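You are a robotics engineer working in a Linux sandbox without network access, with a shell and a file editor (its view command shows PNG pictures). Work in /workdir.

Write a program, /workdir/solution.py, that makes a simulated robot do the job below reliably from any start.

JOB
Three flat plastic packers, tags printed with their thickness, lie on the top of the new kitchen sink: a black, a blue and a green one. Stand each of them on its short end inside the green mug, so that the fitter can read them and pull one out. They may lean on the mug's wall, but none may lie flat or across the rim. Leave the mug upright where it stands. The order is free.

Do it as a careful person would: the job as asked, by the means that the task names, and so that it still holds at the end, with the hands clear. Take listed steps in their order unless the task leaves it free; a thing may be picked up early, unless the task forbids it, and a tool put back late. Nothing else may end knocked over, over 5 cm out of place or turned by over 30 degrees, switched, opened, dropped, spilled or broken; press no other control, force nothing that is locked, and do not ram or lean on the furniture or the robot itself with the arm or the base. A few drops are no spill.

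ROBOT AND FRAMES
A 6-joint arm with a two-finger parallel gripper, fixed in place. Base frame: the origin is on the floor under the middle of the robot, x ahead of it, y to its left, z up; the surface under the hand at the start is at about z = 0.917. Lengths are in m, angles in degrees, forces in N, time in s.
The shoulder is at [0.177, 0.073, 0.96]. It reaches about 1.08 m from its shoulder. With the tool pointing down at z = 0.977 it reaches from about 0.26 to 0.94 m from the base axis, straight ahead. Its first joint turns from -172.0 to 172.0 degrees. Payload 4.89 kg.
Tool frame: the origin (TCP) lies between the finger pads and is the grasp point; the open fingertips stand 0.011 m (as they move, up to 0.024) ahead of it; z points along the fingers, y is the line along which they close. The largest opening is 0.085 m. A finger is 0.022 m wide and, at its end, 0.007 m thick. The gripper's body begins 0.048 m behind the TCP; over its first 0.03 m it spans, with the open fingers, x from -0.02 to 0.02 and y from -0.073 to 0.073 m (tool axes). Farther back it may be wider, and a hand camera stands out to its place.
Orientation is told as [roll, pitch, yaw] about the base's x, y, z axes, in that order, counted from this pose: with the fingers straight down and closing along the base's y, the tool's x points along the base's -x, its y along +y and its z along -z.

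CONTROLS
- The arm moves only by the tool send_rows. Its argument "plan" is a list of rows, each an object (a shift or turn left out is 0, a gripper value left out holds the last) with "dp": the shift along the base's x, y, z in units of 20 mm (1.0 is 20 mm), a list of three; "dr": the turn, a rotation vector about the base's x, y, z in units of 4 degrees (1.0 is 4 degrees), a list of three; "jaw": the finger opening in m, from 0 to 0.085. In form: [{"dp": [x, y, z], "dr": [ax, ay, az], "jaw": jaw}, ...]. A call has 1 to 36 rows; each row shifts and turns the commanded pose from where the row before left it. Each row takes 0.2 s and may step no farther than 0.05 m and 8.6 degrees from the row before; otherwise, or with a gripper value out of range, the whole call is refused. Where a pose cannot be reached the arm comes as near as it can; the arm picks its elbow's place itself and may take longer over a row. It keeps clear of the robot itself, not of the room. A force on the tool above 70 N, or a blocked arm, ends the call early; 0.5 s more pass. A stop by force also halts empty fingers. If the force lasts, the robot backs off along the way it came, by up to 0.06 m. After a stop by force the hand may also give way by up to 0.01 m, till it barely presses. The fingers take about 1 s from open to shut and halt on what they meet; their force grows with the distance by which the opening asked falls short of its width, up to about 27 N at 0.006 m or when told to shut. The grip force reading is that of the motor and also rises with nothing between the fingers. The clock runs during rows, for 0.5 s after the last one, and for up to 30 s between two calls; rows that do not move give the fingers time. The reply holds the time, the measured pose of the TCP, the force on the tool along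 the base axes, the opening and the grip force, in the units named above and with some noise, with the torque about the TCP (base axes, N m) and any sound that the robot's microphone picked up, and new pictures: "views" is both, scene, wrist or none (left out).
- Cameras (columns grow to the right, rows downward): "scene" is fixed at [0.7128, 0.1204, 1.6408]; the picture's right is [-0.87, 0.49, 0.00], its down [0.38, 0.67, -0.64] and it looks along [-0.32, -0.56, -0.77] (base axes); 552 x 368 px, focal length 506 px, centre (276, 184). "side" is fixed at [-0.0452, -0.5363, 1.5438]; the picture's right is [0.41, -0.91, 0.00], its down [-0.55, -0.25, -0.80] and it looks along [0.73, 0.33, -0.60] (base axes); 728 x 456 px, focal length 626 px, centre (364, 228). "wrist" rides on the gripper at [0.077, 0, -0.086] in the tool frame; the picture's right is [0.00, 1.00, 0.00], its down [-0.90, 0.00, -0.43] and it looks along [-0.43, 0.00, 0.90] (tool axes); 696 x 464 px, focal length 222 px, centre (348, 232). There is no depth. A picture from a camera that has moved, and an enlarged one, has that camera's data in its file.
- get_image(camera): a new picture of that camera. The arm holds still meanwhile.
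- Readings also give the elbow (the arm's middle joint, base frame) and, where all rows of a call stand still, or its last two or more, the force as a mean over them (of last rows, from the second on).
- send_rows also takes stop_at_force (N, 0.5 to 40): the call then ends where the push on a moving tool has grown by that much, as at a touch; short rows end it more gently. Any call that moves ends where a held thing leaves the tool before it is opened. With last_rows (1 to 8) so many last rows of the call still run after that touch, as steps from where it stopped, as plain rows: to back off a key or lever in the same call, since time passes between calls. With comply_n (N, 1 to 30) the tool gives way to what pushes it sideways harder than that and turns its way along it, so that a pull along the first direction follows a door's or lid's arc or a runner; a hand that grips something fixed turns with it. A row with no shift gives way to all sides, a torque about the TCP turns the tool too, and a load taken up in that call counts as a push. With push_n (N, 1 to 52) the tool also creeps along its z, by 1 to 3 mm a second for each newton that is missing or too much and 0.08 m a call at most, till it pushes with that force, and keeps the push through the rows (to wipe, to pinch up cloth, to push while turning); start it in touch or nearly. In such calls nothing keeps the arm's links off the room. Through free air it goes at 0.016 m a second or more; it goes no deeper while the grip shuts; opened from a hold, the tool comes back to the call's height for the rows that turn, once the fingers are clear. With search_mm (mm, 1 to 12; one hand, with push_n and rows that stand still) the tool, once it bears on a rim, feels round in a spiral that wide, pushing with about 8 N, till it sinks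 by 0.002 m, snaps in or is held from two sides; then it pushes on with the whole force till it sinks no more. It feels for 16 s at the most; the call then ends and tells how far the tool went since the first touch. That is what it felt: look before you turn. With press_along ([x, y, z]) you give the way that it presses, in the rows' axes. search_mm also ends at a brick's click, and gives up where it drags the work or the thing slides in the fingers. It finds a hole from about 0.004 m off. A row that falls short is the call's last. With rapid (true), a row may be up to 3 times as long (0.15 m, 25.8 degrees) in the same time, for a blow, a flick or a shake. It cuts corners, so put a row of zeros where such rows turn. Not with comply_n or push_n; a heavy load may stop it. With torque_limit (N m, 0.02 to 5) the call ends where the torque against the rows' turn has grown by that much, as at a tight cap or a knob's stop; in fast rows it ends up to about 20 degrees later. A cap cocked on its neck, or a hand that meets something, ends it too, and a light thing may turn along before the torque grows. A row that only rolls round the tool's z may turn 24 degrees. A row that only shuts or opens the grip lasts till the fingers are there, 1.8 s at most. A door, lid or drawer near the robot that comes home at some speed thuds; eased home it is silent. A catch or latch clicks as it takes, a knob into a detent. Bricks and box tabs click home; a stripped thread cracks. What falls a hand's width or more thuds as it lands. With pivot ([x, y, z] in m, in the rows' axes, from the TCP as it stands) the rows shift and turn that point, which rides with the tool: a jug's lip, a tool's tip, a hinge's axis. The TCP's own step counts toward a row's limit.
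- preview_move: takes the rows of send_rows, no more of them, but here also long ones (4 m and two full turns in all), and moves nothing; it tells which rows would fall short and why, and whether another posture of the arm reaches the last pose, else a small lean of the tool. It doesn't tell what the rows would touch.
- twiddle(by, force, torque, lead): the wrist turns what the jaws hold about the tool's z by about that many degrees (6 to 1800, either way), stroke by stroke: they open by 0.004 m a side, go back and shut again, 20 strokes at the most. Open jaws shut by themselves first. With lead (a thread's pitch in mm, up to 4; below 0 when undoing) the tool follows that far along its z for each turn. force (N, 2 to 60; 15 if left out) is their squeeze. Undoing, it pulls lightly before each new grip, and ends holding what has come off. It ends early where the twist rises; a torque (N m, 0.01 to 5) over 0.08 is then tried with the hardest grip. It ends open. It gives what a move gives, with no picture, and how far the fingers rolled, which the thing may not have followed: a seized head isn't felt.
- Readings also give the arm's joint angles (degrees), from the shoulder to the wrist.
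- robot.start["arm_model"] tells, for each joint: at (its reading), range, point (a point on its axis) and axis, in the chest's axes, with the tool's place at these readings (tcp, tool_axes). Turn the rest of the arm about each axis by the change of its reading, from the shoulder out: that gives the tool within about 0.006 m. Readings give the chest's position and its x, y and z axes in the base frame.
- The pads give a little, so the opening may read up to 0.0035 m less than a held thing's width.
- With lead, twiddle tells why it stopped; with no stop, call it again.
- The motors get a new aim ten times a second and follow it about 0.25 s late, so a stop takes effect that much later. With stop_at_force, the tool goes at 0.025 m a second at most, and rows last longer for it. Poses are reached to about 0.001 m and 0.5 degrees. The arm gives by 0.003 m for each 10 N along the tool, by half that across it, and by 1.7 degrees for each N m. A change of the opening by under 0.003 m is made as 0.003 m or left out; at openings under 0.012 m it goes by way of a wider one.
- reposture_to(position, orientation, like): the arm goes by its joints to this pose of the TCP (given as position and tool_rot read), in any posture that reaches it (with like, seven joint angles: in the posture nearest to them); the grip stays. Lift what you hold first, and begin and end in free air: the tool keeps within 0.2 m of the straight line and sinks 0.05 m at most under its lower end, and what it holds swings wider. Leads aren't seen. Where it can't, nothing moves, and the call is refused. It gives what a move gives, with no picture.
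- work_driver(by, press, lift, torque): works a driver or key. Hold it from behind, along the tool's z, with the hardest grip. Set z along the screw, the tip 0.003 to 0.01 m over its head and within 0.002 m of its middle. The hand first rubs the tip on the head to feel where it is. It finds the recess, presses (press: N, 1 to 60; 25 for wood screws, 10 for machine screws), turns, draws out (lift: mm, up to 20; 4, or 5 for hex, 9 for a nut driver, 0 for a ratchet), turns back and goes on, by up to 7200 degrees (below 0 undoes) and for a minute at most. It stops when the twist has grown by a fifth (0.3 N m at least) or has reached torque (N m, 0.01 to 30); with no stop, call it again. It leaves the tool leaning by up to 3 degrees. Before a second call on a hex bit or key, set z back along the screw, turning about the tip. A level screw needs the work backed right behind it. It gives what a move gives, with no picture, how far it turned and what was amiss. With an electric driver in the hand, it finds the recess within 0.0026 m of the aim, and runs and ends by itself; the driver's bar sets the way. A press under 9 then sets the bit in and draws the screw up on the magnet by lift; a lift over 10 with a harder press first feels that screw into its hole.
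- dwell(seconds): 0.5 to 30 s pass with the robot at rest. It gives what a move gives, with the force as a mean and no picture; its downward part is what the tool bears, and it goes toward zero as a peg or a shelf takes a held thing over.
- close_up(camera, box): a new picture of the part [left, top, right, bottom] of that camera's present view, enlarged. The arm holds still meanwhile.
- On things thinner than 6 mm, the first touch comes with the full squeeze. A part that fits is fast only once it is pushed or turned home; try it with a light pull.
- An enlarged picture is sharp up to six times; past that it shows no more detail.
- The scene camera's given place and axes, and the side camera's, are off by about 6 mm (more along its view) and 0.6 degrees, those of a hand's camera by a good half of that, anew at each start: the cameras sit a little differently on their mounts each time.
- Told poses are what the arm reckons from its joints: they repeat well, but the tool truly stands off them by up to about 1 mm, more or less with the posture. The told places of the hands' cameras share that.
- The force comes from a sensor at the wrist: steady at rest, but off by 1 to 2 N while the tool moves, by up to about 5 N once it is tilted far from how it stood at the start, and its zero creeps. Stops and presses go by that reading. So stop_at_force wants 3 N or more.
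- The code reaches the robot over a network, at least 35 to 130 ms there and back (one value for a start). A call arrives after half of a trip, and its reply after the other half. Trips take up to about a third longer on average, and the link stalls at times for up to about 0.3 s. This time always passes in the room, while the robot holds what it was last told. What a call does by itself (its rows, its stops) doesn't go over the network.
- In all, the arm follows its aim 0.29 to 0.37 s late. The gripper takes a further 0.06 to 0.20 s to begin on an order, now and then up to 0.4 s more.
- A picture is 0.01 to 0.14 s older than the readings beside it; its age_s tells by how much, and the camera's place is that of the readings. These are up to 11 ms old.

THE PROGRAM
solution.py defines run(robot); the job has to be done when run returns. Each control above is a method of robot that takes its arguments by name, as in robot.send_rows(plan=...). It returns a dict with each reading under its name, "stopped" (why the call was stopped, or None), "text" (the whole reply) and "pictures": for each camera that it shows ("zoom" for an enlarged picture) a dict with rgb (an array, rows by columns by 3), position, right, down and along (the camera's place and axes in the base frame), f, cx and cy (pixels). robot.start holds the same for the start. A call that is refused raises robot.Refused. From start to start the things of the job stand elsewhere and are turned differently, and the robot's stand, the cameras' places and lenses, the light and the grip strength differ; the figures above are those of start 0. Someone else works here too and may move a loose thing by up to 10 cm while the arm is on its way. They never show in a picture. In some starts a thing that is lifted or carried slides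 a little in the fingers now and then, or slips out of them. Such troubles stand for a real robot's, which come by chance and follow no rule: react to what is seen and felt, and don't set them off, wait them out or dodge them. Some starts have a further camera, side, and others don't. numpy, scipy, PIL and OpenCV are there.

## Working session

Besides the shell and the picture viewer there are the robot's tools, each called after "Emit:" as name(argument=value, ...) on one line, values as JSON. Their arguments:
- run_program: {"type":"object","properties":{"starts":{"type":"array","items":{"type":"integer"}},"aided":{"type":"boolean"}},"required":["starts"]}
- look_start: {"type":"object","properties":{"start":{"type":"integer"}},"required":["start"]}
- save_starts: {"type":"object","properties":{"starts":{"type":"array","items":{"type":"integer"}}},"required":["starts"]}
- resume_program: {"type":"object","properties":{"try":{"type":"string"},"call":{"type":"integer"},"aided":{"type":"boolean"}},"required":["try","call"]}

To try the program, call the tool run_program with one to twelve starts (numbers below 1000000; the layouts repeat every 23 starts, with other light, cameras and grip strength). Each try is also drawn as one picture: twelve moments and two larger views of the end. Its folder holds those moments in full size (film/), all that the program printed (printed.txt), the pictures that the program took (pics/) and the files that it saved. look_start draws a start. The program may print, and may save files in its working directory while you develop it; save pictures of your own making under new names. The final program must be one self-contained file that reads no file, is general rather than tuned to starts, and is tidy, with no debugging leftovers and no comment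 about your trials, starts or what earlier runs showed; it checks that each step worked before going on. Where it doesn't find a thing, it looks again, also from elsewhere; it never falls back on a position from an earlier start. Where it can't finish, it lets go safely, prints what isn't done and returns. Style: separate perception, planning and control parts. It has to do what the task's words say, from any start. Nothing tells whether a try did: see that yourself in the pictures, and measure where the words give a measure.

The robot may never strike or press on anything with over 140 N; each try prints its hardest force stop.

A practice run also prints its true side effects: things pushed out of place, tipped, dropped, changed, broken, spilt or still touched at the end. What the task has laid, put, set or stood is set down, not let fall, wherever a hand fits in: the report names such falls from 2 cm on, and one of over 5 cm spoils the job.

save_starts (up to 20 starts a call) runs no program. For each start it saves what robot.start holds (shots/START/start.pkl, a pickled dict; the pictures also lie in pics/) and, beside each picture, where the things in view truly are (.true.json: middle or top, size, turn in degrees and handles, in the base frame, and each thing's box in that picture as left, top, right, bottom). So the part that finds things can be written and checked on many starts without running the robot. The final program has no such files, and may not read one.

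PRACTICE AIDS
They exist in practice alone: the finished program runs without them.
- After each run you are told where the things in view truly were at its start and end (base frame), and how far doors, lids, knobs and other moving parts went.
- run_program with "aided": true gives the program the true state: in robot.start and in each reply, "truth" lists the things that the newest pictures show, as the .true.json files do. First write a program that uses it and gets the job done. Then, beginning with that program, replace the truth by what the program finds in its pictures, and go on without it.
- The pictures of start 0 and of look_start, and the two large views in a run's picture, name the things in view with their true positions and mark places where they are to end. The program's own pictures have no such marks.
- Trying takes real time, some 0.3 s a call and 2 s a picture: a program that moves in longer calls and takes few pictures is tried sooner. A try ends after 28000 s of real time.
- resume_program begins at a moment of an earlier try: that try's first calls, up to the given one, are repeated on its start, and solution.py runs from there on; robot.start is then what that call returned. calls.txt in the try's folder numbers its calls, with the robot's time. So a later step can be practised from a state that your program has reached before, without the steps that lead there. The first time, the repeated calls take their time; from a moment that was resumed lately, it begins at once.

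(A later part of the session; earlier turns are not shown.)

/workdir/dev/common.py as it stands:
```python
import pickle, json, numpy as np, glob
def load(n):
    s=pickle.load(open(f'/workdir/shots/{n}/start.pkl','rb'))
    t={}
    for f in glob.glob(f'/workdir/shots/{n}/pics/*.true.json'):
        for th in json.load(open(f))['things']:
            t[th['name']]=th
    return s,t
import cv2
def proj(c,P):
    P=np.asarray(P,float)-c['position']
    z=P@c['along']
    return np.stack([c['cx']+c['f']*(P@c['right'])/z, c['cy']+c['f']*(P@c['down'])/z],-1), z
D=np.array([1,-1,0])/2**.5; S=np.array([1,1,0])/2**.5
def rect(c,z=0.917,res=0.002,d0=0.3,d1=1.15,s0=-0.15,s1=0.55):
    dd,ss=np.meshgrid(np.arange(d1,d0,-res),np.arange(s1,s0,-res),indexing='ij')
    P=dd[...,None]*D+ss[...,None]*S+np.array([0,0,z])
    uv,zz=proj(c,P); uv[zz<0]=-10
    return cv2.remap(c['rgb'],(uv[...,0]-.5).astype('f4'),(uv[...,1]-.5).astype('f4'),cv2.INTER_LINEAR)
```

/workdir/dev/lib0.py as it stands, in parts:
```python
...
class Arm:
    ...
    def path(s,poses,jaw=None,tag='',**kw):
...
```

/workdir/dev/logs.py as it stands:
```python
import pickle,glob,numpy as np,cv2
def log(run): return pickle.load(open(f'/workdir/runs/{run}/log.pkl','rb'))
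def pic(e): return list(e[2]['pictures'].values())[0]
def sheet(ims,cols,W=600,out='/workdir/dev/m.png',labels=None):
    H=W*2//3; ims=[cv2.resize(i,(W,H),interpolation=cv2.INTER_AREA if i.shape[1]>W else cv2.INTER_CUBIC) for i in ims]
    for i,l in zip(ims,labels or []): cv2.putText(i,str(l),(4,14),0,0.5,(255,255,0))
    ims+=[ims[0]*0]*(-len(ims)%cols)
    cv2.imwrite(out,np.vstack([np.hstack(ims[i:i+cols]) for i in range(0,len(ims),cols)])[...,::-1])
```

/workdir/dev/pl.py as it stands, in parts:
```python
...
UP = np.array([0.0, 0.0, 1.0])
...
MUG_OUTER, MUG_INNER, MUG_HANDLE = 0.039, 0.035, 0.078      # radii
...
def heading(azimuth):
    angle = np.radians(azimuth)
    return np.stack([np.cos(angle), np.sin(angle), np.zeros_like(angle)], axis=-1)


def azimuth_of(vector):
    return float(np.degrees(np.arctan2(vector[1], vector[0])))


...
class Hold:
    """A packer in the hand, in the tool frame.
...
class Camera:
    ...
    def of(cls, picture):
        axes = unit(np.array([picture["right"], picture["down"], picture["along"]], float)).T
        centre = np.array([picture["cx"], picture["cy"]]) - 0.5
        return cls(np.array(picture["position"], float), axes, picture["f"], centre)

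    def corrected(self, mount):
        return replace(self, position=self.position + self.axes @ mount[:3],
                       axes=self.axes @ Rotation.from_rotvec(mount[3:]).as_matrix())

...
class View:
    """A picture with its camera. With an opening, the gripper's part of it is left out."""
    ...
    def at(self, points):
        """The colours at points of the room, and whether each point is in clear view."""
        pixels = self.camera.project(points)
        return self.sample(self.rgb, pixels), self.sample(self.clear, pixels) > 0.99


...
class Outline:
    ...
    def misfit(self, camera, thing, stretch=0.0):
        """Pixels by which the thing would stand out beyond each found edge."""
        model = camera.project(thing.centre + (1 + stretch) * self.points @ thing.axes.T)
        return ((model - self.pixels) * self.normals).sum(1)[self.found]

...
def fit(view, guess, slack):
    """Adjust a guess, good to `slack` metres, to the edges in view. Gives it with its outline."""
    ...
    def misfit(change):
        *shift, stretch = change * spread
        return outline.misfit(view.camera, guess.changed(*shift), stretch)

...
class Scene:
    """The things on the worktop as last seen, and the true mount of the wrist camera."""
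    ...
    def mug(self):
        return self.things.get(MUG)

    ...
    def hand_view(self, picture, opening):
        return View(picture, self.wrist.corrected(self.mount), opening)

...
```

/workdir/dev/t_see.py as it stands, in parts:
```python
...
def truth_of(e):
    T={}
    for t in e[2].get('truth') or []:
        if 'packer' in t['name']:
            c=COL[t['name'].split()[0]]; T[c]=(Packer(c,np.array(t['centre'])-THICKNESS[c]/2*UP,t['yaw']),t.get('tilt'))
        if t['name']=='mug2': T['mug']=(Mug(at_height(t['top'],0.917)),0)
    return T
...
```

```bash
cd /workdir; grep -n "picture\|SEE\|>>>" runs/007_start5/log.txt | tail -32 | head -22 | cut -c1-200;  grep "slide_aside" runs/007_start1/log.txt runs/007_start10/log.txt -h -A1 | cut -c1-200
```

```text
84:64 pick/still_there/look picture 16
85:      SEE mug(old)[ 0.6527 -0.5139] e1.8; black[ 0.5738 -0.4127]136.5 e0.4
92:71 pick/check_hold picture 17
96:74 carry/check_hold picture 18
97:      SEE mug[ 0.6522 -0.5121] e3.5
100:76 carry/check_hold picture 19
101:      SEE mug[ 0.6535 -0.5147] e0.5
110:84 stand/seen_in_mug picture 20
111:      SEE mug[ 0.6529 -0.5143] e1.3
112:>>> Setback with the black packer: it does not show in the mug
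115:87 account_for_missing/find_missing/overview/look_from/look picture 21
116:      SEE mug[ 0.6532 -0.5131] e2.1; black:LOST
117:88 account_for_missing/find_missing picture 22
118:89 account_for_missing/find_missing picture 23
119:90 account_for_missing/find_missing picture 24
120:91 account_for_missing/find_missing picture 25
121:92 account_for_missing/find_missing picture 26
123:94 account_for_missing/look_from/look picture 27
124:      SEE mug[ 0.6528 -0.5139] e1.6; black[ 1.0046 -0.4013]49.5 e366.9
125:>>> Setback with the black packer: the hand can't get at it
127:>>> Setback with the black packer: the hand can't get at it
129:>>> Setback with the black packer: the hand can't get at it
58 slide_aside send_ 12 129.7 [0.5517, -0.5203, 0.9829] [0.1, 0.0, -34.6] F [0.8, 0.5, 0.7] w 0.0384 0.2  
59 slide_aside/still_there/look picture 15
      SEE mug[ 0.6601 -0.4304] e3.0; black[ 0.5521 -0.5218]55.7 e0.3
60 slide_aside send_ 1 131.1 [0.5519, -0.5202, 0.9829] [-0.3, 0.1, -34.6] F [0.0, 0.6, 0.6] w 0.0115 0.0  
61 slide_aside send_ 21 135.8 [0.5523, -0.5202, 0.9468] [0.1, 0.0, -34.6] F [-0.2, 0.7, 1.4] w 0.0115 0.0 stopped in row 20: the force on the tool changed by as much as was asked; the commanded pose n
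62 slide_aside send_ 18 140.1 [0.534, -0.4638, 0.9467] [-0.2, -0.1, -9.8] F [1.2, -1.7, 4.6] w 0.0112 0.2  
63 slide_aside send_ 6 142.0 [0.5343, -0.463, 0.9795] [0.2, 0.3, -9.8] F [0.3, -0.1, 0.6] w 0.0115 0.0  
64 account_for_missing/find_missing/overview/look_from send_ 15 145.8 [0.4176, -0.3683, 1.1067] [0.1, -20.4, -14.4] F [0.5, 0.1, 0.5] w 0.0851 0.1  
--
66 slide_aside send_ 16 151.7 [0.5346, -0.4668, 0.9829] [-0.1, 0.1, -10.9] F [0.4, 0.2, 0.2] w 0.0381 0.1  
67 slide_aside/still_there/look picture 17
      SEE mug(old)[ 0.6587 -0.4286] e4.5; black[ 0.535  -0.4673]79.3 e0.7
68 slide_aside send_ 1 153.4 [0.5346, -0.4667, 0.983] [-0.2, 0.1, -10.9] F [0.4, 0.7, 0.4] w 0.012 0.0  
69 slide_aside send_ 21 158.0 [0.5348, -0.4667, 0.9468] [0.2, -0.1, -10.5] F [0.5, -0.3, 0.4] w 0.012 0.1 stopped in row 20: the force on the tool changed by as much as was asked; the commanded pose n
70 slide_aside send_ 19 162.5 [0.5188, -0.4093, 0.9466] [0.0, -0.2, -10.5] F [1.5, -1.0, 6.7] w 0.012 0.0  
71 slide_aside send_ 6 164.4 [0.5182, -0.4087, 0.9789] [0.2, -0.1, -10.5] F [0.1, 0.5, 0.7] w 0.012 0.1  
72 account_for_missing/find_missing/overview/look_from send_ 13 167.8 [0.4172, -0.3693, 1.1071] [-0.1, -19.9, -14.0] F [0.4, -0.1, 0.3] w 0.0851 0.0  
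--
56 slide_aside send_ 36 124.9 [0.6478, -0.459, 0.9881] [-0.2, -0.2, -100.6] F [-0.6, 0.8, -1.2] w 0.0383 0.0  
57 slide_aside send_ 3 126.2 [0.6662, -0.4739, 0.9829] [0.2, 0.1, -101.1] F [0.1, 0.3, -0.8] w 0.0383 0.0  
58 slide_aside/still_there/look picture 15
      SEE mug(old)[ 0.6316 -0.5879] e1.8; black[ 0.6653 -0.4719]169.0 e0.3
59 slide_aside send_ 1 127.7 [0.6662, -0.4739, 0.983] [0.2, 0.1, -101.1] F [0.0, 0.3, -0.9] w 0.0116 0.1  
60 slide_aside send_ 21 132.4 [0.6665, -0.474, 0.9469] [0.2, 0.1, -101.1] F [-0.1, -0.1, 0.5] w 0.0116 0.0 stopped in row 21: the force on the tool changed by as much as was asked; the commanded pose 
61 slide_aside send_ 18 136.7 [0.6121, -0.4512, 0.9468] [0.5, 0.0, -101.2] F [2.4, -1.1, 7.4] w 0.0116 0.2  
62 slide_aside send_ 6 138.6 [0.6116, -0.451, 0.978] [-0.3, 0.1, -101.2] F [-0.1, 0.5, -1.6] w 0.0116 0.0  
63 account_for_missing/find_missing/overview/look_from send_ 19 143.1 [0.4529, -0.3083, 1.1078] [-0.3, -20.1, -60.0] F [0.2, -0.9, -2.6] w 0.0851 0.1  
```

```bash
cd /workdir/dev; grep "picture\|SEE\|>>>\|HOLD\|pinch" ../runs/007_start14/log.txt | sed -n '28,130p' | cut -c1-190; cat > v.py <<'E'
from logs import *
L=log('007_start5'); L1=log('007_start1')
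g=lambda a:(255*(a/255)**0.7).astype('u1')
ims=[g(pic(L[i])['rgb'][60:340,140:560]) for i in (17,19)]+[g(pic(L[20])['rgb'][40:240,200:500])]+[pic(L[i])['rgb'] for i in (21,27)]+[pic(L1[7])['rgb']]
sheet(ims,3)
E
python3 v.py
```

```text
      HOLD  [21.2  0.1 47.5] 54.1 err [ 1.4 -0.5 -0. ] tilt 89 vs 89.9
38 carry/check_hold picture 11
      SEE mug[ 0.7028 -0.5225] e1.0
      HOLD  [21.1  0.1 47.6] 54.0 err [ 1.1  0.1 -0.6] tilt 89 vs 90.0
46 stand/seen_in_mug picture 12
      SEE mug[ 0.7023 -0.5222] e0.4
48 pick/still_there/look picture 13
      SEE mug(old)[ 0.7023 -0.5222] e0.4; blue[ 0.5546 -0.3149]133.0 e0.6; black(old)[ 0.5948 -0.3915]41.7 e0.6
51 pick/still_there/look picture 14
      SEE mug(old)[ 0.7023 -0.5222] e0.4; blue[ 0.5547 -0.3151]133.0 e0.7; black(old)[ 0.5948 -0.3915]41.7 e0.6
55 pick/pinch send_ 1 108.0 [0.5843, -0.3471, 0.943] [-0.3, 35.0, -47.0] F [-1.4, -0.6, 0.1] w 0.0281 38.1  
56 pick/pinch dwell 0 109.0 [0.5843, -0.3471, 0.943] [-0.3, 35.0, -47.0] F [-1.4, -0.6, 0.0] w 0.0281 37.8  
58 pick/check_hold picture 15
      HOLD  [20.4  0.5 47.3] 53.7 err [-0.4  0.2 -1.2] tilt 1 vs 1.4
>>> Setback with the blue packer: stopped in row 14: the held thing left the tool; the commanded pose is now the measured one
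62 account_for_missing/find_missing/overview/look_from/look picture 16
      SEE mug[ 0.6998 -0.5181] e4.5; blue[ 0.6001 -0.3578]140.8 e5.0; black[ 0.5962 -0.3908]41.1 e1.2
65 pick/still_there/look picture 17
      SEE mug(old)[ 0.6998 -0.5181] e4.5; blue[ 0.6012 -0.3505]136.3 e1.3; black[ 0.5966 -0.3919]40.6 e0.6
>>> Setback with the blue packer: it is not where it was
68 pick/still_there/look picture 18
      SEE mug(old)[ 0.6998 -0.5181] e4.5; blue[ 0.6008 -0.3506]136.5 e1.0; black[ 0.5964 -0.3916]40.6 e0.6
71 pick/still_there/look picture 19
      SEE mug(old)[ 0.6998 -0.5181] e4.5; blue[ 0.6013 -0.3507]135.9 e1.5; black[ 0.5963 -0.3912]40.7 e0.8
75 pick/pinch send_ 1 141.8 [0.5685, -0.3207, 0.9428] [0.0, 35.0, 143.4] F [-0.5, 2.0, 6.6] w 0.0292 32.0  
76 pick/pinch dwell 0 142.8 [0.5685, -0.3207, 0.9428] [0.0, 35.0, 143.4] F [-0.4, 2.1, 6.6] w 0.0292 31.8  
77 pick/pinch send_ 1 144.3 [0.5684, -0.3207, 0.9428] [0.0, 34.9, 143.4] F [-0.3, 1.8, 1.7] w 0.0377 0.2  
78 pick/pinch send_ 1 145.5 [0.5683, -0.3207, 0.9429] [0.0, 34.9, 143.4] F [-0.6, 1.7, 1.9] w 0.0292 31.1  
79 pick/pinch dwell 0 146.6 [0.5684, -0.3207, 0.9429] [0.0, 34.9, 143.4] F [-0.5, 1.6, 2.2] w 0.0292 31.1  
80 pick/pinch send_ 1 147.6 [0.5684, -0.3207, 0.943] [0.0, 34.9, 143.4] F [-0.4, 1.7, 1.9] w 0.0377 0.1  
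81 pick/pinch send_ 1 149.6 [0.5683, -0.3207, 0.943] [0.0, 34.9, 143.4] F [-0.7, 1.8, 1.8] w 0.0289 38.2  
82 pick/pinch dwell 0 150.7 [0.5683, -0.3207, 0.9431] [0.0, 34.9, 143.4] F [-0.5, 1.6, 1.8] w 0.0289 38.3  
83 pick/pinch send_ 1 151.9 [0.5683, -0.3207, 0.9431] [0.0, 34.9, 143.4] F [-0.3, 1.8, 1.6] w 0.0385 0.1  
>>> Setback with the blue packer: the fingers did not get a square hold
87 pick/still_there/look picture 20
      SEE mug[ 0.7009 -0.5205] e1.9; blue[ 0.6041 -0.3468]138.7 e1.6; black(old)[ 0.5963 -0.3912]40.7 e1.0
>>> Setback with the black packer: it is not where it was
90 account_for_missing/find_missing/overview/look_from/look picture 21
      SEE mug[ 0.7004 -0.5187] e3.6; blue[ 0.6067 -0.3511]135.8 e4.8; black:LOST
91 account_for_missing/find_missing picture 22
93 account_for_missing/find_missing/look_from/look picture 23
      SEE mug[ 0.6997 -0.5185] e4.2; blue[ 0.6092 -0.351 ]137.5 e6.9; black:LOST
94 account_for_missing/find_missing picture 24
96 account_for_missing/find_missing/look_from/look picture 25
      SEE mug(old)[ 0.6997 -0.5185] e4.2; blue[ 0.606  -0.3502]137.0 e3.7; black:LOST
97 account_for_missing/find_missing picture 26
99 account_for_missing/find_missing/look_from/look picture 27
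      SEE mug(old)[ 0.6997 -0.5185] e4.2; blue[ 0.6057 -0.3483]137.1 e2.7; black:LOST
100 account_for_missing/find_missing picture 28
103 account_for_missing/find_missing/look_from/look picture 29
      SEE mug(old)[ 0.6997 -0.5185] e4.2; blue[ 0.6059 -0.3495]136.8 e3.2; black[ 0.3797 -0.3692]124.4 e218.5
105 pick/still_there/look picture 30
      SEE mug(old)[ 0.6997 -0.5185] e4.2; blue[ 0.6053 -0.3442]141.4 e4.4; black:LOST
>>> Setback with the black packer: it is not where it was
108 account_for_missing/find_missing/overview/look_from/look picture 31
      SEE mug[ 0.7005 -0.5188] e3.6; blue[ 0.6067 -0.3511]136.4 e4.8; black:LOST
109 account_for_missing/find_missing picture 32
111 account_for_missing/find_missing/look_from/look picture 33
      SEE mug[ 0.6996 -0.5185] e4.2; blue[ 0.6092 -0.351 ]137.4 e6.9; black:LOST
112 account_for_missing/find_missing picture 34
114 account_for_missing/find_missing/look_from/look picture 35
      SEE mug(old)[ 0.6996 -0.5185] e4.2; blue[ 0.6063 -0.3502]137.2 e3.9; black:LOST
115 account_for_missing/find_missing picture 36
117 account_for_missing/find_missing/look_from/look picture 37
      SEE mug(old)[ 0.6996 -0.5185] e4.2; blue[ 0.606  -0.3485]137.1 e3.0; black:LOST
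118 account_for_missing/find_missing picture 38
121 account_for_missing/find_missing/look_from/look picture 39
      SEE mug(old)[ 0.6996 -0.5185] e4.2; blue[ 0.6052 -0.3494]136.9 e2.6; black:LOST
122 account_for_missing/find_missing picture 40
124 slide_aside/still_there/look picture 41
      SEE mug(old)[ 0.6996 -0.5185] e4.2; blue[ 0.6016 -0.3504]134.3 e2.8; black:LOST
130 account_for_missing/find_missing/overview/look_from/look picture 42
      SEE mug[ 0.6999 -0.5184] e4.1; blue[ 0.5526 -0.3405]119.7 e2.7; black[ 0.5687 -0.391 ]36.8 e1.1
133 pick/still_there/look picture 43
      SEE mug(old)[ 0.6999 -0.5184] e4.1; blue[ 0.5511 -0.3403]118.9 e1.1; black[ 0.5688 -0.3915]36.6 e0.6
136 pick/still_there/look picture 44
      SEE mug(old)[ 0.6999 -0.5184] e4.1; blue[ 0.5513 -0.3402]118.5 e1.3; black[ 0.5685 -0.3911]36.7 e1.0
140 pick/pinch send_ 1 299.9 [0.5294, -0.302, 0.9431] [0.0, 35.0, 119.6] F [-0.4, 2.2, 2.8] w 0.0281 37.8  
141 pick/pinch dwell 0 300.9 [0.5294, -0.302, 0.9431] [0.0, 35.0, 119.6] F [-0.4, 2.2, 2.7] w 0.0281 38.4  
>>> Setback with the blue packer: it slipped out of the fingers
147 account_for_missing/find_missing/overview/look_from/look picture 45
      SEE mug[ 0.7004 -0.5186] e3.7; blue[ 0.5531 -0.3395]119.8 e2.6; black[ 0.5689 -0.3912]36.9 e0.8
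150 pick/still_there/look picture 46
      SEE mug(old)[ 0.7004 -0.5186] e3.7; blue[ 0.5514 -0.3392]118.8 e1.3; black[ 0.5688 -0.3915]36.6 e0.6
153 pick/still_there/look picture 47
      SEE mug(old)[ 0.7004 -0.5186] e3.7; blue[ 0.5515 -0.3393]118.5 e1.4; black[ 0.5685 -0.3913]36.6 e0.9
157 pick/pinch send_ 1 335.1 [0.5296, -0.3009, 0.9432] [0.1, 35.0, 119.9] F [1.0, 1.9, 1.5] w 0.0281 38.1  
158 pick/pinch dwell 0 336.1 [0.5297, -0.3008, 0.9432] [0.1, 35.0, 120.0] F [1.3, 2.0, 1.6] w 0.0281 37.8  
160 pick/check_hold picture 48
      HOLD  [22.3  1.3 44.5] 58.7 err [-1.  -0.1 -1.3] tilt 4 vs 3.7
163 carry/check_hold picture 49
      SEE mug(old)[ 0.7004 -0.5186] e3.7
      HOLD  [20.9  0.7 46.4] 55.3 err [ 0.6 -0.8  0.2] tilt 93 vs 93.4
165 carry/check_hold picture 50
      SEE mug[ 0.7024 -0.5222] e0.4
      HOLD  [22.9  0.6 47.9] 55.3 err [ 2.1 -0.6 -0.1] tilt 89 vs 90.1
173 stand/seen_in_mug picture 51
      SEE mug[ 0.7026 -0.522 ] e0.7
176 pick/still_there/look picture 52
      SEE mug[ 0.7008 -0.5196] e2.7; black[ 0.5691 -0.3919]36.1 e0.2
179 pick/still_there/look picture 53
      SEE mug(old)[ 0.7008 -0.5196] e2.7; black[ 0.569  -0.3917]36.3 e0.3
183 pick/pinch send_ 1 387.3 [0.6043, -0.3651, 0.9428] [0.1, 35.2, 36.9] F [0.7, 1.2, 2.2] w 0.0281 38.0  
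```

View /workdir/dev/m.png

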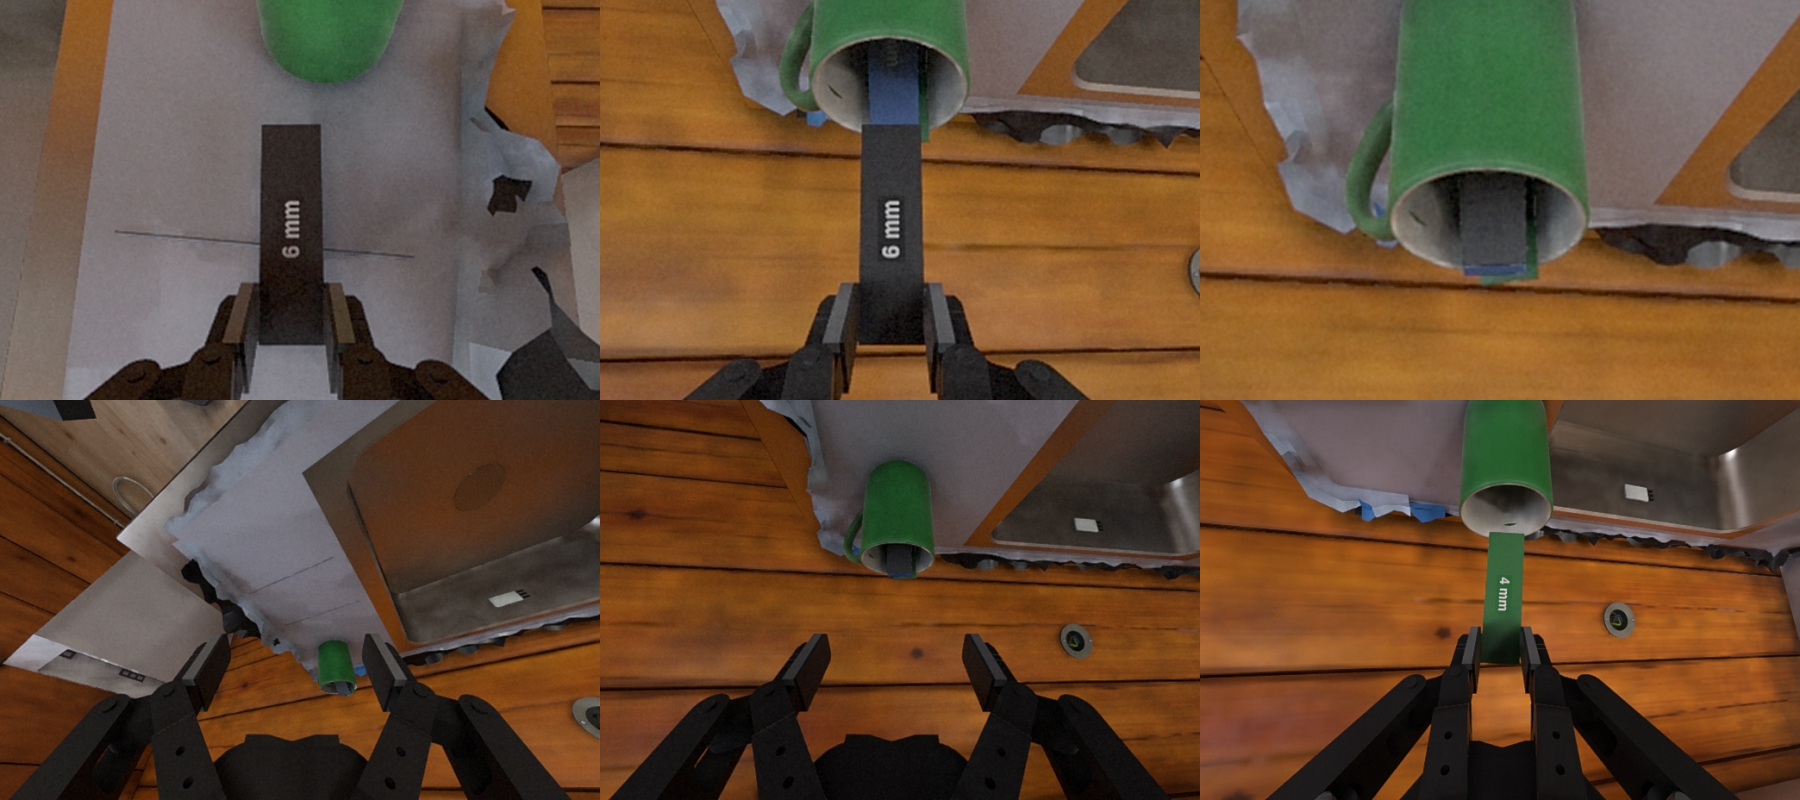

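```bash
cd /workdir; grep "SEE\|HOLD\|mount" runs/007_start1/log.txt | cut -c1-180 | sed -n '1,16p;$p'; cat > dev/t_x.py <<'E'
import sys; sys.path.insert(0,'/workdir/dev')
from t_see import *
from common import load
np.set_printoptions(suppress=True,linewidth=200)
r='007_start5'; L=log(r); m=pickle.load(open(f'/workdir/runs/{r}/mount.pkl','rb')); sc=Scene(load(5)[0]); sc.mount=m; print(m)
for i in (17,18,19):
    v=sc.hand_view(pic(L[i]),L[i][1]['gripper_width'])
    f,ol=fit(v,Hold('black',np.array([20.9,0,45.8])/1e3,55.1),0.004); print(f,ol.support,np.bincount(ol.parts),ol.misfit(v.camera,f).round(1))
for r in sorted(os.listdir('/workdir/runs')):
    if r[:3] not in('006','007'): continue
    L=log(r); m=pickle.load(open(f'/workdir/runs/{r}/mount.pkl','rb')); o=''
    for e in L:
        if e[0].endswith('stand/seen_in_mug'):
            v=View(pic(e),Camera.of(pic(e)).corrected(m),0.085); mug=fit(v,truth_of(e)['mug'][0],0.005)[0]
            facing = azimuth_of(v.camera.position - mug.centre)
            band = np.array([[mug.centre + (MUG_INNER - 0.003) * heading(facing + 180 + turn) + height * UP for height in np.linspace(0.078, 0.090, 5)] for turn in np.arange(-75, 76, 5)])
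            rgb,_=v.at(band); st=ndimage.uniform_filter1d(rgb.mean(1),5,axis=0); pal=st[st.min(1).argmax()]
            o+=' %s %s |'%(pal.round().astype(int),(100*st[15]/pal).round().astype(int))
    print(r[4:],o)
E
python3 dev/t_x.py
```

```text
      SEE mug[ 0.6653 -0.4303] e2.3; green[ 0.522 -0.297]136.7 e4.0; blue[ 0.4647 -0.3587]143.4 e4.8; black[ 0.5566 -0.5234]55.4 e4.8
      SEE mug[ 0.663  -0.4265] e3.5; green[ 0.5206 -0.2944]136.9 e3.6; blue[ 0.4635 -0.3555]143.5 e4.3; black[ 0.5547 -0.5185]55.6 e4.5
      SEE mug[ 0.6577 -0.4326] e5.9; green[ 0.5153 -0.301 ]136.9 e4.8; blue[ 0.4584 -0.3621]143.6 e4.4; black[ 0.5501 -0.5233]55.7 e2.3
      SEE mug(old)[ 0.66   -0.4291] e3.1; green[ 0.5168 -0.2968]137.1 e1.2; blue[ 0.46   -0.3581]143.7 e0.1; black[ 0.5513 -0.5196]55.2 e2.5
      SEE mug(old)[ 0.66   -0.4291] e3.1; green[ 0.5169 -0.2969]137.1 e1.1; blue[ 0.4601 -0.3579]143.7 e0.2; black[ 0.5517 -0.5194]55.3 e2.6
      HOLD  [21.9  3.8 47.5] 54.4 err [-0.7 -1.3 -0.7] tilt 0 vs 0.6
      SEE mug[ 0.6566 -0.4282] e6.7
      HOLD  [22.   4.  47.7] 54.3 err [ 0.8  1.5 -0.9] tilt 90 vs 90.2
      SEE mug[ 0.6625 -0.4293] e0.8
      HOLD  [21.9  3.8 47.7] 54.3 err [ 1.2  0.9 -0.9] tilt 90 vs 90.1
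      SEE mug[ 0.6618 -0.429 ] e1.6
      SEE mug(old)[ 0.6618 -0.429 ] e1.6; blue[ 0.4598 -0.3584]143.6 e0.5; black[ 0.5512 -0.5206]55.4 e1.6
      SEE mug(old)[ 0.6618 -0.429 ] e1.6; blue[ 0.4596 -0.3583]143.6 e0.5; black[ 0.5514 -0.5206]55.4 e1.5
      HOLD  [21.3  0.6 47.9] 54.1 err [ 0.7 -0.4 -0.6] tilt 0 vs 1.0
      SEE mug[ 0.6569 -0.4282] e6.4
      HOLD  [21.4  0.7 48. ] 53.9 err [ 1.1  1.3 -0.8] tilt 89 vs 90.3
mount [ 3.07618916e-05 -4.43703788e-03 -1.74576069e-03 -1.63769763e-03
[ 0.00294835 -0.00088544 -0.00123178 -0.00038456 -0.00390287 -0.00034425]
Hold(colour='black', centre=array([ 0.02172926, -0.00001293,  0.04755312]), angle=np.float64(53.83154368556032)) [12 12  8  7] [12 12  8  7] [-0.2 -0.  -0.  -0.2 -0.1 -0.1  0.2  0.4  0.3  0.3  0.5  0.4 -0.2 -0.2 -0.1  0.1  0.1  0.   0.1  0.1  0.5  0.5  0.5  0.4 -0.2 -0.1 -0.1 -0.   0.1  0.1  0.   0.1 -0.1  0.   0.   0.   0.   0.  -0. ]
Hold(colour='black', centre=array([ 0.02169458, -0.00002923,  0.04757628]), angle=np.float64(53.78367976211368)) [12 11  8  7] [12 12  8  7] [-0.4 -0.1 -0.1 -0.1 -0.2  0.1  0.1  0.2  0.5  0.5  0.4  0.5 -0.2 -0.1 -0.  -3.   0.1 -0.1  0.1  0.2  0.4  0.4  0.4  0.4 -0.1 -0.1  0.   0.  -0.   0.1  0.   0.1 -0.1 -0.   0.   0.   0.   0.   0. ]
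Hold(colour='black', centre=array([ 0.02171005, -0.00002227,  0.04765974]), angle=np.float64(53.75747026927696)) [12 12  8  7] [12 12  8  7] [-0.2  0.1  0.  -0.1 -0.1  0.2  0.2  0.4  0.6  0.5  0.5  0.6 -0.1 -0.2  0.   0.2  0.2  0.2  0.2  0.4  0.5  0.4  0.4  0.2 -0.1 -0.1 -0.  -0.   0.1  0.1 -0.1 -0.1 -0.  -0.   0.  -0.1  0.  -0.   0. ]
start0  [131 119 103] [28 57 36] | [120 108  92] [25 44 87] | [104  93  79] [26 29 34] |
start6  [76 78 79] [48 82 48] | [66 68 70] [ 55  76 123] | [58 61 62] [71 68 68] |
start1  [90 88 88] [45 81 50] | [89 87 89] [ 56  77 124] | [77 73 66] [56 59 68] |
start10  [94 93 85] [40 72 46] | [81 79 73] [ 44  62 106] | [78 77 70] [56 57 60] |Traceback (most recent call last):
  File "/workdir/dev/t_x.py", line 14, in <module>
    v=View(pic(e),Camera.of(pic(e)).corrected(m),0.085); mug=fit(v,truth_of(e)['mug'][0],0.005)[0]
                                                                   ~~~~~~~~~~~^^^^^^^
KeyError: 'mug'
```

```bash
cd /workdir/dev; cat > v.py <<'E'
from logs import *
L=log('007_start14'); L1=log('007_start11'); L8=log('007_start8')
print([(i,e[0][-18:]) for i,e in enumerate(L1)][:22]); print([(i,e[0][-18:]) for i,e in enumerate(L8)][15:30])
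g=lambda a:(255*(a/255)**0.8).astype('u1')
ims=[g(pic(L[i])['rgb']) for i in (17,20,29)]+[g(pic(L1[i])['rgb']) for i in (7,11,16)]+[g(pic(L8[i])['rgb']) for i in (15,16,18)]
sheet(ims,3)
E
python3 v.py; grep -B12 ">>>" ../runs/007_start8/log.txt | head -14 | cut -c1-150
```

```text
[(0, 'iew/look_from/look'), (1, 'vey/look_from/look'), (2, 'vey/look_from/look'), (3, 'k/still_there/look'), (4, 'k/still_there/look'), (5, 'pick/check_hold'), (6, 'iew/look_from/look'), (7, 'k/still_there/look'), (8, 'k/still_there/look'), (9, 'pick/check_hold'), (10, 'iew/look_from/look'), (11, 'k/still_there/look'), (12, 'k/still_there/look'), (13, 'pick/check_hold'), (14, 'carry/check_hold'), (15, 'iew/look_from/look'), (16, 'k/still_there/look'), (17, 'k/still_there/look'), (18, 'pick/check_hold'), (19, 'carry/check_hold'), (20, 'carry/check_hold'), (21, 'stand/seen_in_mug')]
[(15, 'k/still_there/look'), (16, 'k/still_there/look'), (17, 'e/still_there/look'), (18, 'iew/look_from/look'), (19, 'k/still_there/look'), (20, 'k/still_there/look'), (21, 'pick/check_hold'), (22, 'iew/look_from/look'), (23, 'k/still_there/look'), (24, 'k/still_there/look'), (25, 'pick/check_hold'), (26, 'iew/look_from/look'), (27, 'k/still_there/look'), (28, 'k/still_there/look'), (29, 'pick/check_hold')]
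61 pick send_ 10 130.8 [0.6164, -0.3734, 0.9414] [-0.1, 35.0, 126.2] F [0.4, 0.4, 3.9] w 0.0381 0.1  
62 pick dwell 0 131.8 [0.6164, -0.3734, 0.9414] [-0.1, 35.0, 126.2] F [0.5, 0.0, 3.9] w 0.0381 0.0  
63 pick send_ 2 132.9 [0.6163, -0.3734, 0.9415] [-0.3, 34.9, 126.1] F [0.5, -0.3, 0.6] w 0.0381 0.1  
64 pick/pinch send_ 1 134.8 [0.6158, -0.3738, 0.9423] [-0.1, 35.0, 126.2] F [0.6, -0.6, 2.9] w 0.0289 41.7  
65 pick/pinch dwell 0 135.8 [0.6159, -0.3738, 0.9423] [-0.1, 35.0, 126.2] F [0.6, -0.5, 2.7] w 0.0289 42.0  
66 pick/pinch send_ 1 137.1 [0.6159, -0.3736, 0.9415] [-0.1, 35.0, 126.2] F [0.6, 0.5, 0.8] w 0.0381 0.1  
67 pick/pinch send_ 1 139.0 [0.6167, -0.3737, 0.9423] [0.0, 35.1, 126.2] F [0.1, -0.9, 2.7] w 0.0289 41.9  
68 pick/pinch dwell 0 140.1 [0.6167, -0.3737, 0.9423] [0.0, 35.1, 126.2] F [0.2, -0.7, 2.8] w 0.0289 42.1  
69 pick/pinch send_ 1 141.3 [0.6167, -0.3734, 0.9415] [0.0, 35.1, 126.2] F [0.4, -0.1, 0.8] w 0.0381 0.0  
70 pick/pinch send_ 1 143.2 [0.6164, -0.3735, 0.9424] [0.0, 35.1, 126.2] F [1.2, 0.1, 2.9] w 0.0289 41.8  
71 pick/pinch dwell 0 144.3 [0.6164, -0.3735, 0.9424] [0.0, 35.2, 126.2] F [0.5, 0.0, 2.7] w 0.0289 41.7  
72 pick/pinch send_ 1 145.5 [0.6163, -0.3734, 0.9415] [-0.4, 34.8, 126.0] F [1.1, 0.7, 1.1] w 0.0381 0.0  
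>>> Setback with the black packer: the fingers did not get a square hold
--
```

View /workdir/dev/m.png

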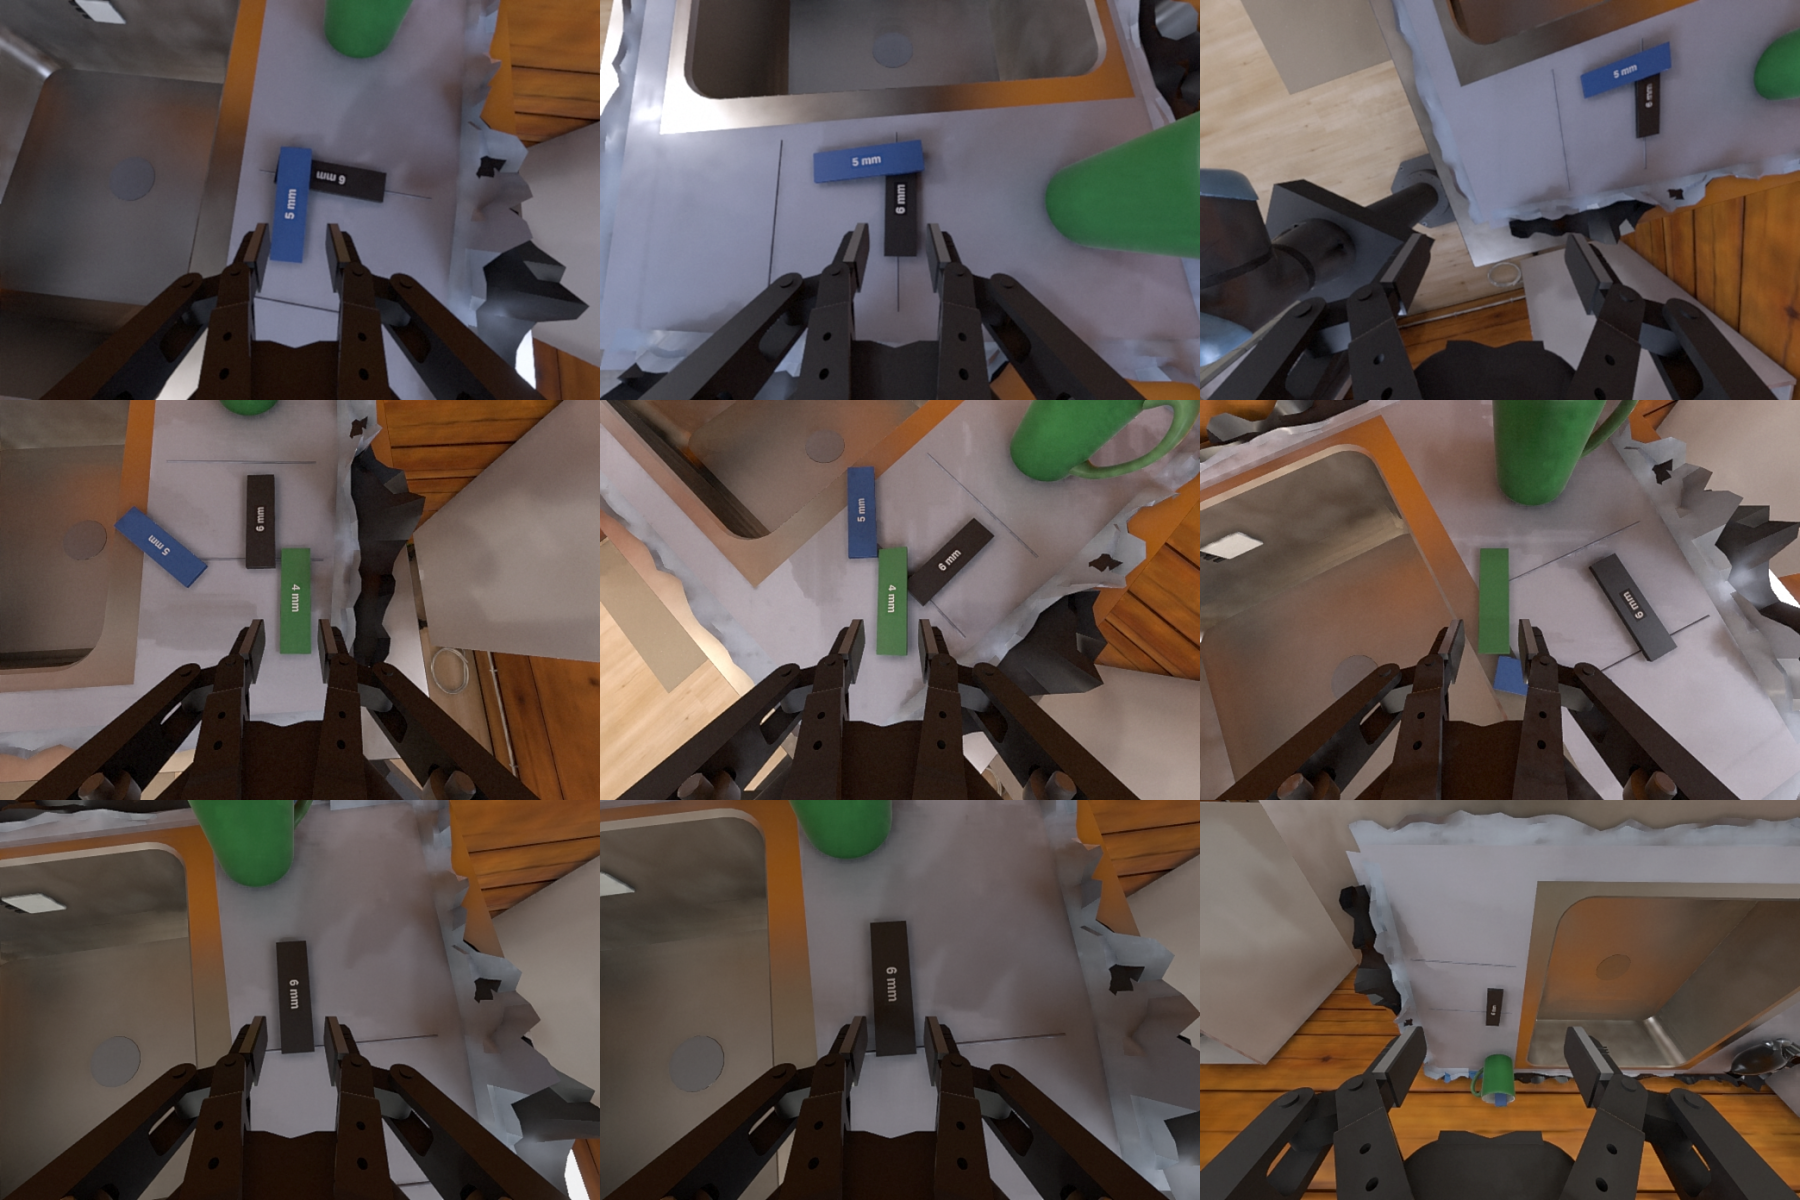

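```bash
cd /workdir && ls src dev runs && wc -l src/*.py && cat src/a_head.py
```

```text
dev:
aided_job.py
build.sh
common.py
dev.sh
lib0.py
logs.py
m.png
m_scene0.png
m_scene1.png
m_side0.png
m_side1.png
m_wrist0.png
m_wrist1.png
mk.sh
mont.py
mounts.pkl
pl.py
r.png
spy.py
sum.py
t2.py
t_cal.py
t_col.py
t_mug.py
t_plan.py
t_scene.py
t_see.py
t_shots.py
t_track.py
t_x.py
v.py
z.png

runs:
003_start0
004_start0
005_start10
005_start11
005_start12
005_start13
005_start14
005_start2
005_start3
005_start4
005_start6
005_start7
005_start8
005_start9
006_start0
006_start6
007_start1
007_start10
007_start11
007_start14
007_start15
007_start20
007_start5
007_start7
007_start8
007_start9

src:
a_head.py
b_see.py
c_plan.py
d_ctl.py
e_job.py
  193 src/a_head.py
  415 src/b_see.py
  408 src/c_plan.py
   81 src/d_ctl.py
  337 src/e_job.py
 1434 total
"""Stand three flat packers on their short ends inside the green mug.

Each packer is pinched across its width close to one end, with the hand tilted.
Pitching the hand the other way hangs the packer foot down. It is lowered until
it touches the mug's floor and left leaning on the far side, print to the front.

Parts: shared geometry, perception, planning, control, and the job itself.
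Lengths are in metres and angles in degrees, in the robot's base frame.
"""
import copy
from dataclasses import dataclass, field, replace

import cv2
import numpy as np
from scipy import ndimage
from scipy.optimize import least_squares
from scipy.spatial.transform import Rotation

# =============================================================================
# Shared geometry
# =============================================================================

UP = np.array([0.0, 0.0, 1.0])
TOOL_DOWN = np.diag([-1.0, 1.0, -1.0])

WORKTOP = 0.917         # nominal height; refined by sight and by touch
HEADROOM = 0.45         # free height over the worktop below the wall cabinets
CABINET_RANGE = 0.57    # the cabinets are at least this far from the base axis

LENGTH, WIDTH = 0.100, 0.028
THICKNESS = {"black": 0.006, "blue": 0.005, "green": 0.004}

MUG = "mug"
MUG_HEIGHT, MUG_FLOOR, MUG_CHAMFER = 0.095, 0.007, 0.004
MUG_OUTER, MUG_INNER, MUG_HANDLE = 0.039, 0.035, 0.078      # radii
MUG_BASE, MUG_LIP, MUG_FLARE = 0.0364, 0.0372, 0.032        # radii of the green glaze; wall slope

FINGER_WIDTH, FINGER_THICKNESS = 0.022, 0.007
FULL_OPENING = 0.085
GRASP_INSET = 0.010     # from a packer's end to the fingertip edges


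def unit(vector):
    return vector / np.linalg.norm(vector, axis=-1, keepdims=True)


def heading(azimuth):
    angle = np.radians(azimuth)
    return np.stack([np.cos(angle), np.sin(angle), np.zeros_like(angle)], axis=-1)


def azimuth_of(vector):
    return float(np.degrees(np.arctan2(vector[1], vector[0])))


def wrap(angle, period=360.0):
    return (angle + period / 2) % period - period / 2


def level_distance(a, b=(0.0, 0.0)):
    return np.linalg.norm(np.asarray(a)[..., :2] - np.asarray(b)[..., :2], axis=-1)


def at_height(point, z):
    return np.array([point[0], point[1], z])


def tool_axes(azimuth, tilt):
    """Axes of a tool whose jaws close level and whose camera side faces `azimuth`.

    At tilt 0 the fingers point down; a positive tilt swings them toward the camera side.
    """
    sin, cos = np.sin(np.radians(tilt)), np.cos(np.radians(tilt))
    x, z = cos * heading(azimuth) + sin * UP, sin * heading(azimuth) - cos * UP
    return np.column_stack([x, np.cross(z, x), z])


def read_frame(reply):
    """Position and axes of the tool in a reply of the robot."""
    turn = Rotation.from_euler("xyz", reply["tool_rot"], degrees=True).as_matrix()
    return np.array(reply["position"], float), turn @ TOOL_DOWN


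def fingertip_edge(opening):
    """Tool-frame middle between the fingertip edges that face away from the camera."""
    link, splay = 0.0575, 0.037
    ahead = 0.011 - np.sqrt(link ** 2 - splay ** 2)
    ahead += np.sqrt(link ** 2 - (splay - (FULL_OPENING - opening) / 2) ** 2)
    return np.array([-FINGER_WIDTH / 2, 0.0, ahead])


@dataclass(frozen=True)
class Pose:
    """A tool pose; the azimuth is not wrapped, so that it tells which way to turn."""
    position: np.ndarray
    azimuth: float
    tilt: float

    @classmethod
    def placing(cls, tool_point, target, azimuth, tilt):
        """The pose that puts a point of the tool frame on `target`."""
        return cls(target - tool_axes(azimuth, tilt) @ tool_point, azimuth, tilt)

    @classmethod
    def read(cls, reply):
        position, axes = read_frame(reply)
        facing = unit(np.cross(axes[:, 1], -UP))
        tilt = np.degrees(np.arctan2(axes[:, 2] @ facing, -axes[2, 2]))
        return cls(position, azimuth_of(facing), float(tilt))

    @property
    def axes(self):
        return tool_axes(self.azimuth, self.tilt)

    def to_base(self, tool_points):
        return self.position + tool_points @ self.axes.T

    def shifted(self, shift):
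        return replace(self, position=self.position + shift)


@dataclass(frozen=True)
class Packer:
    """A packer that lies flat; `centre` is the middle of its underside."""
    colour: str
    centre: np.ndarray
    azimuth: float

    @property
    def axes(self):
        return np.column_stack([heading(self.azimuth), heading(self.azimuth + 90), UP])

    def changed(self, x, y, turn):
        return replace(self, centre=self.centre + [x, y, 0.0], azimuth=self.azimuth + turn)

    def differs(self, other, shift, turn):
        return (level_distance(self.centre, other.centre) > shift
                or abs(wrap(self.azimuth - other.azimuth, 180)) > turn)

    def gap_to(self, points):
        """Level distance of points from the packer's outline."""
        beyond = np.abs((points - self.centre) @ self.axes[:, :2]) - [LENGTH / 2, WIDTH / 2]
        return np.linalg.norm(np.maximum(beyond, 0), axis=-1)


@dataclass(frozen=True)
class Hold:
    """A packer in the hand, in the tool frame.

    `centre` is the middle of its underside. `angle` lies between the fingers and
    the packer's length, counted toward the camera.
    """
    colour: str
    centre: np.ndarray
    angle: float

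    @property
    def axes(self):
        sin, cos = np.sin(np.radians(self.angle)), np.cos(np.radians(self.angle))
        return np.array([[sin, 0.0, cos], [0.0, -1.0, 0.0], [cos, 0.0, -sin]])

    @property
    def foot(self):
        """The middle of the underside's free edge."""
        return self.centre + self.axes[:, 0] * LENGTH / 2

    def changed(self, slide, aside, rise, pivot):
        """The hold after the packer has shifted along its own axes and swung about the pinch."""
        lever = np.array([LENGTH / 2 - GRASP_INSET, 0.0, 0.0])
        pinch = self.centre + self.axes @ ([slide, aside, rise] - lever)
        swung = replace(self, angle=self.angle + pivot)
        return replace(swung, centre=pinch + swung.axes @ lever)

    def rim(self):
        """Points along the edges of the underside."""
        local = [[along, side * WIDTH / 2, 0.0] for side in (-1, 1)
                 for along in np.linspace(-LENGTH / 2, LENGTH / 2, 5)]
        return self.centre + np.array(local) @ self.axes.T


@dataclass(frozen=True)
class Mug:
    """The upright mug: the middle of its base, and the azimuths where its handle may be."""
    centre: np.ndarray
    handle: np.ndarray = field(default_factory=lambda: np.arange(0.0, 360.0, 10.0))
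    colour = "green"
    axes = np.eye(3)

    def changed(self, x, y):
        return replace(self, centre=self.centre + [x, y, 0.0])

    def differs(self, other, shift, turn=None):
        return level_distance(self.centre, other.centre) > shift
```

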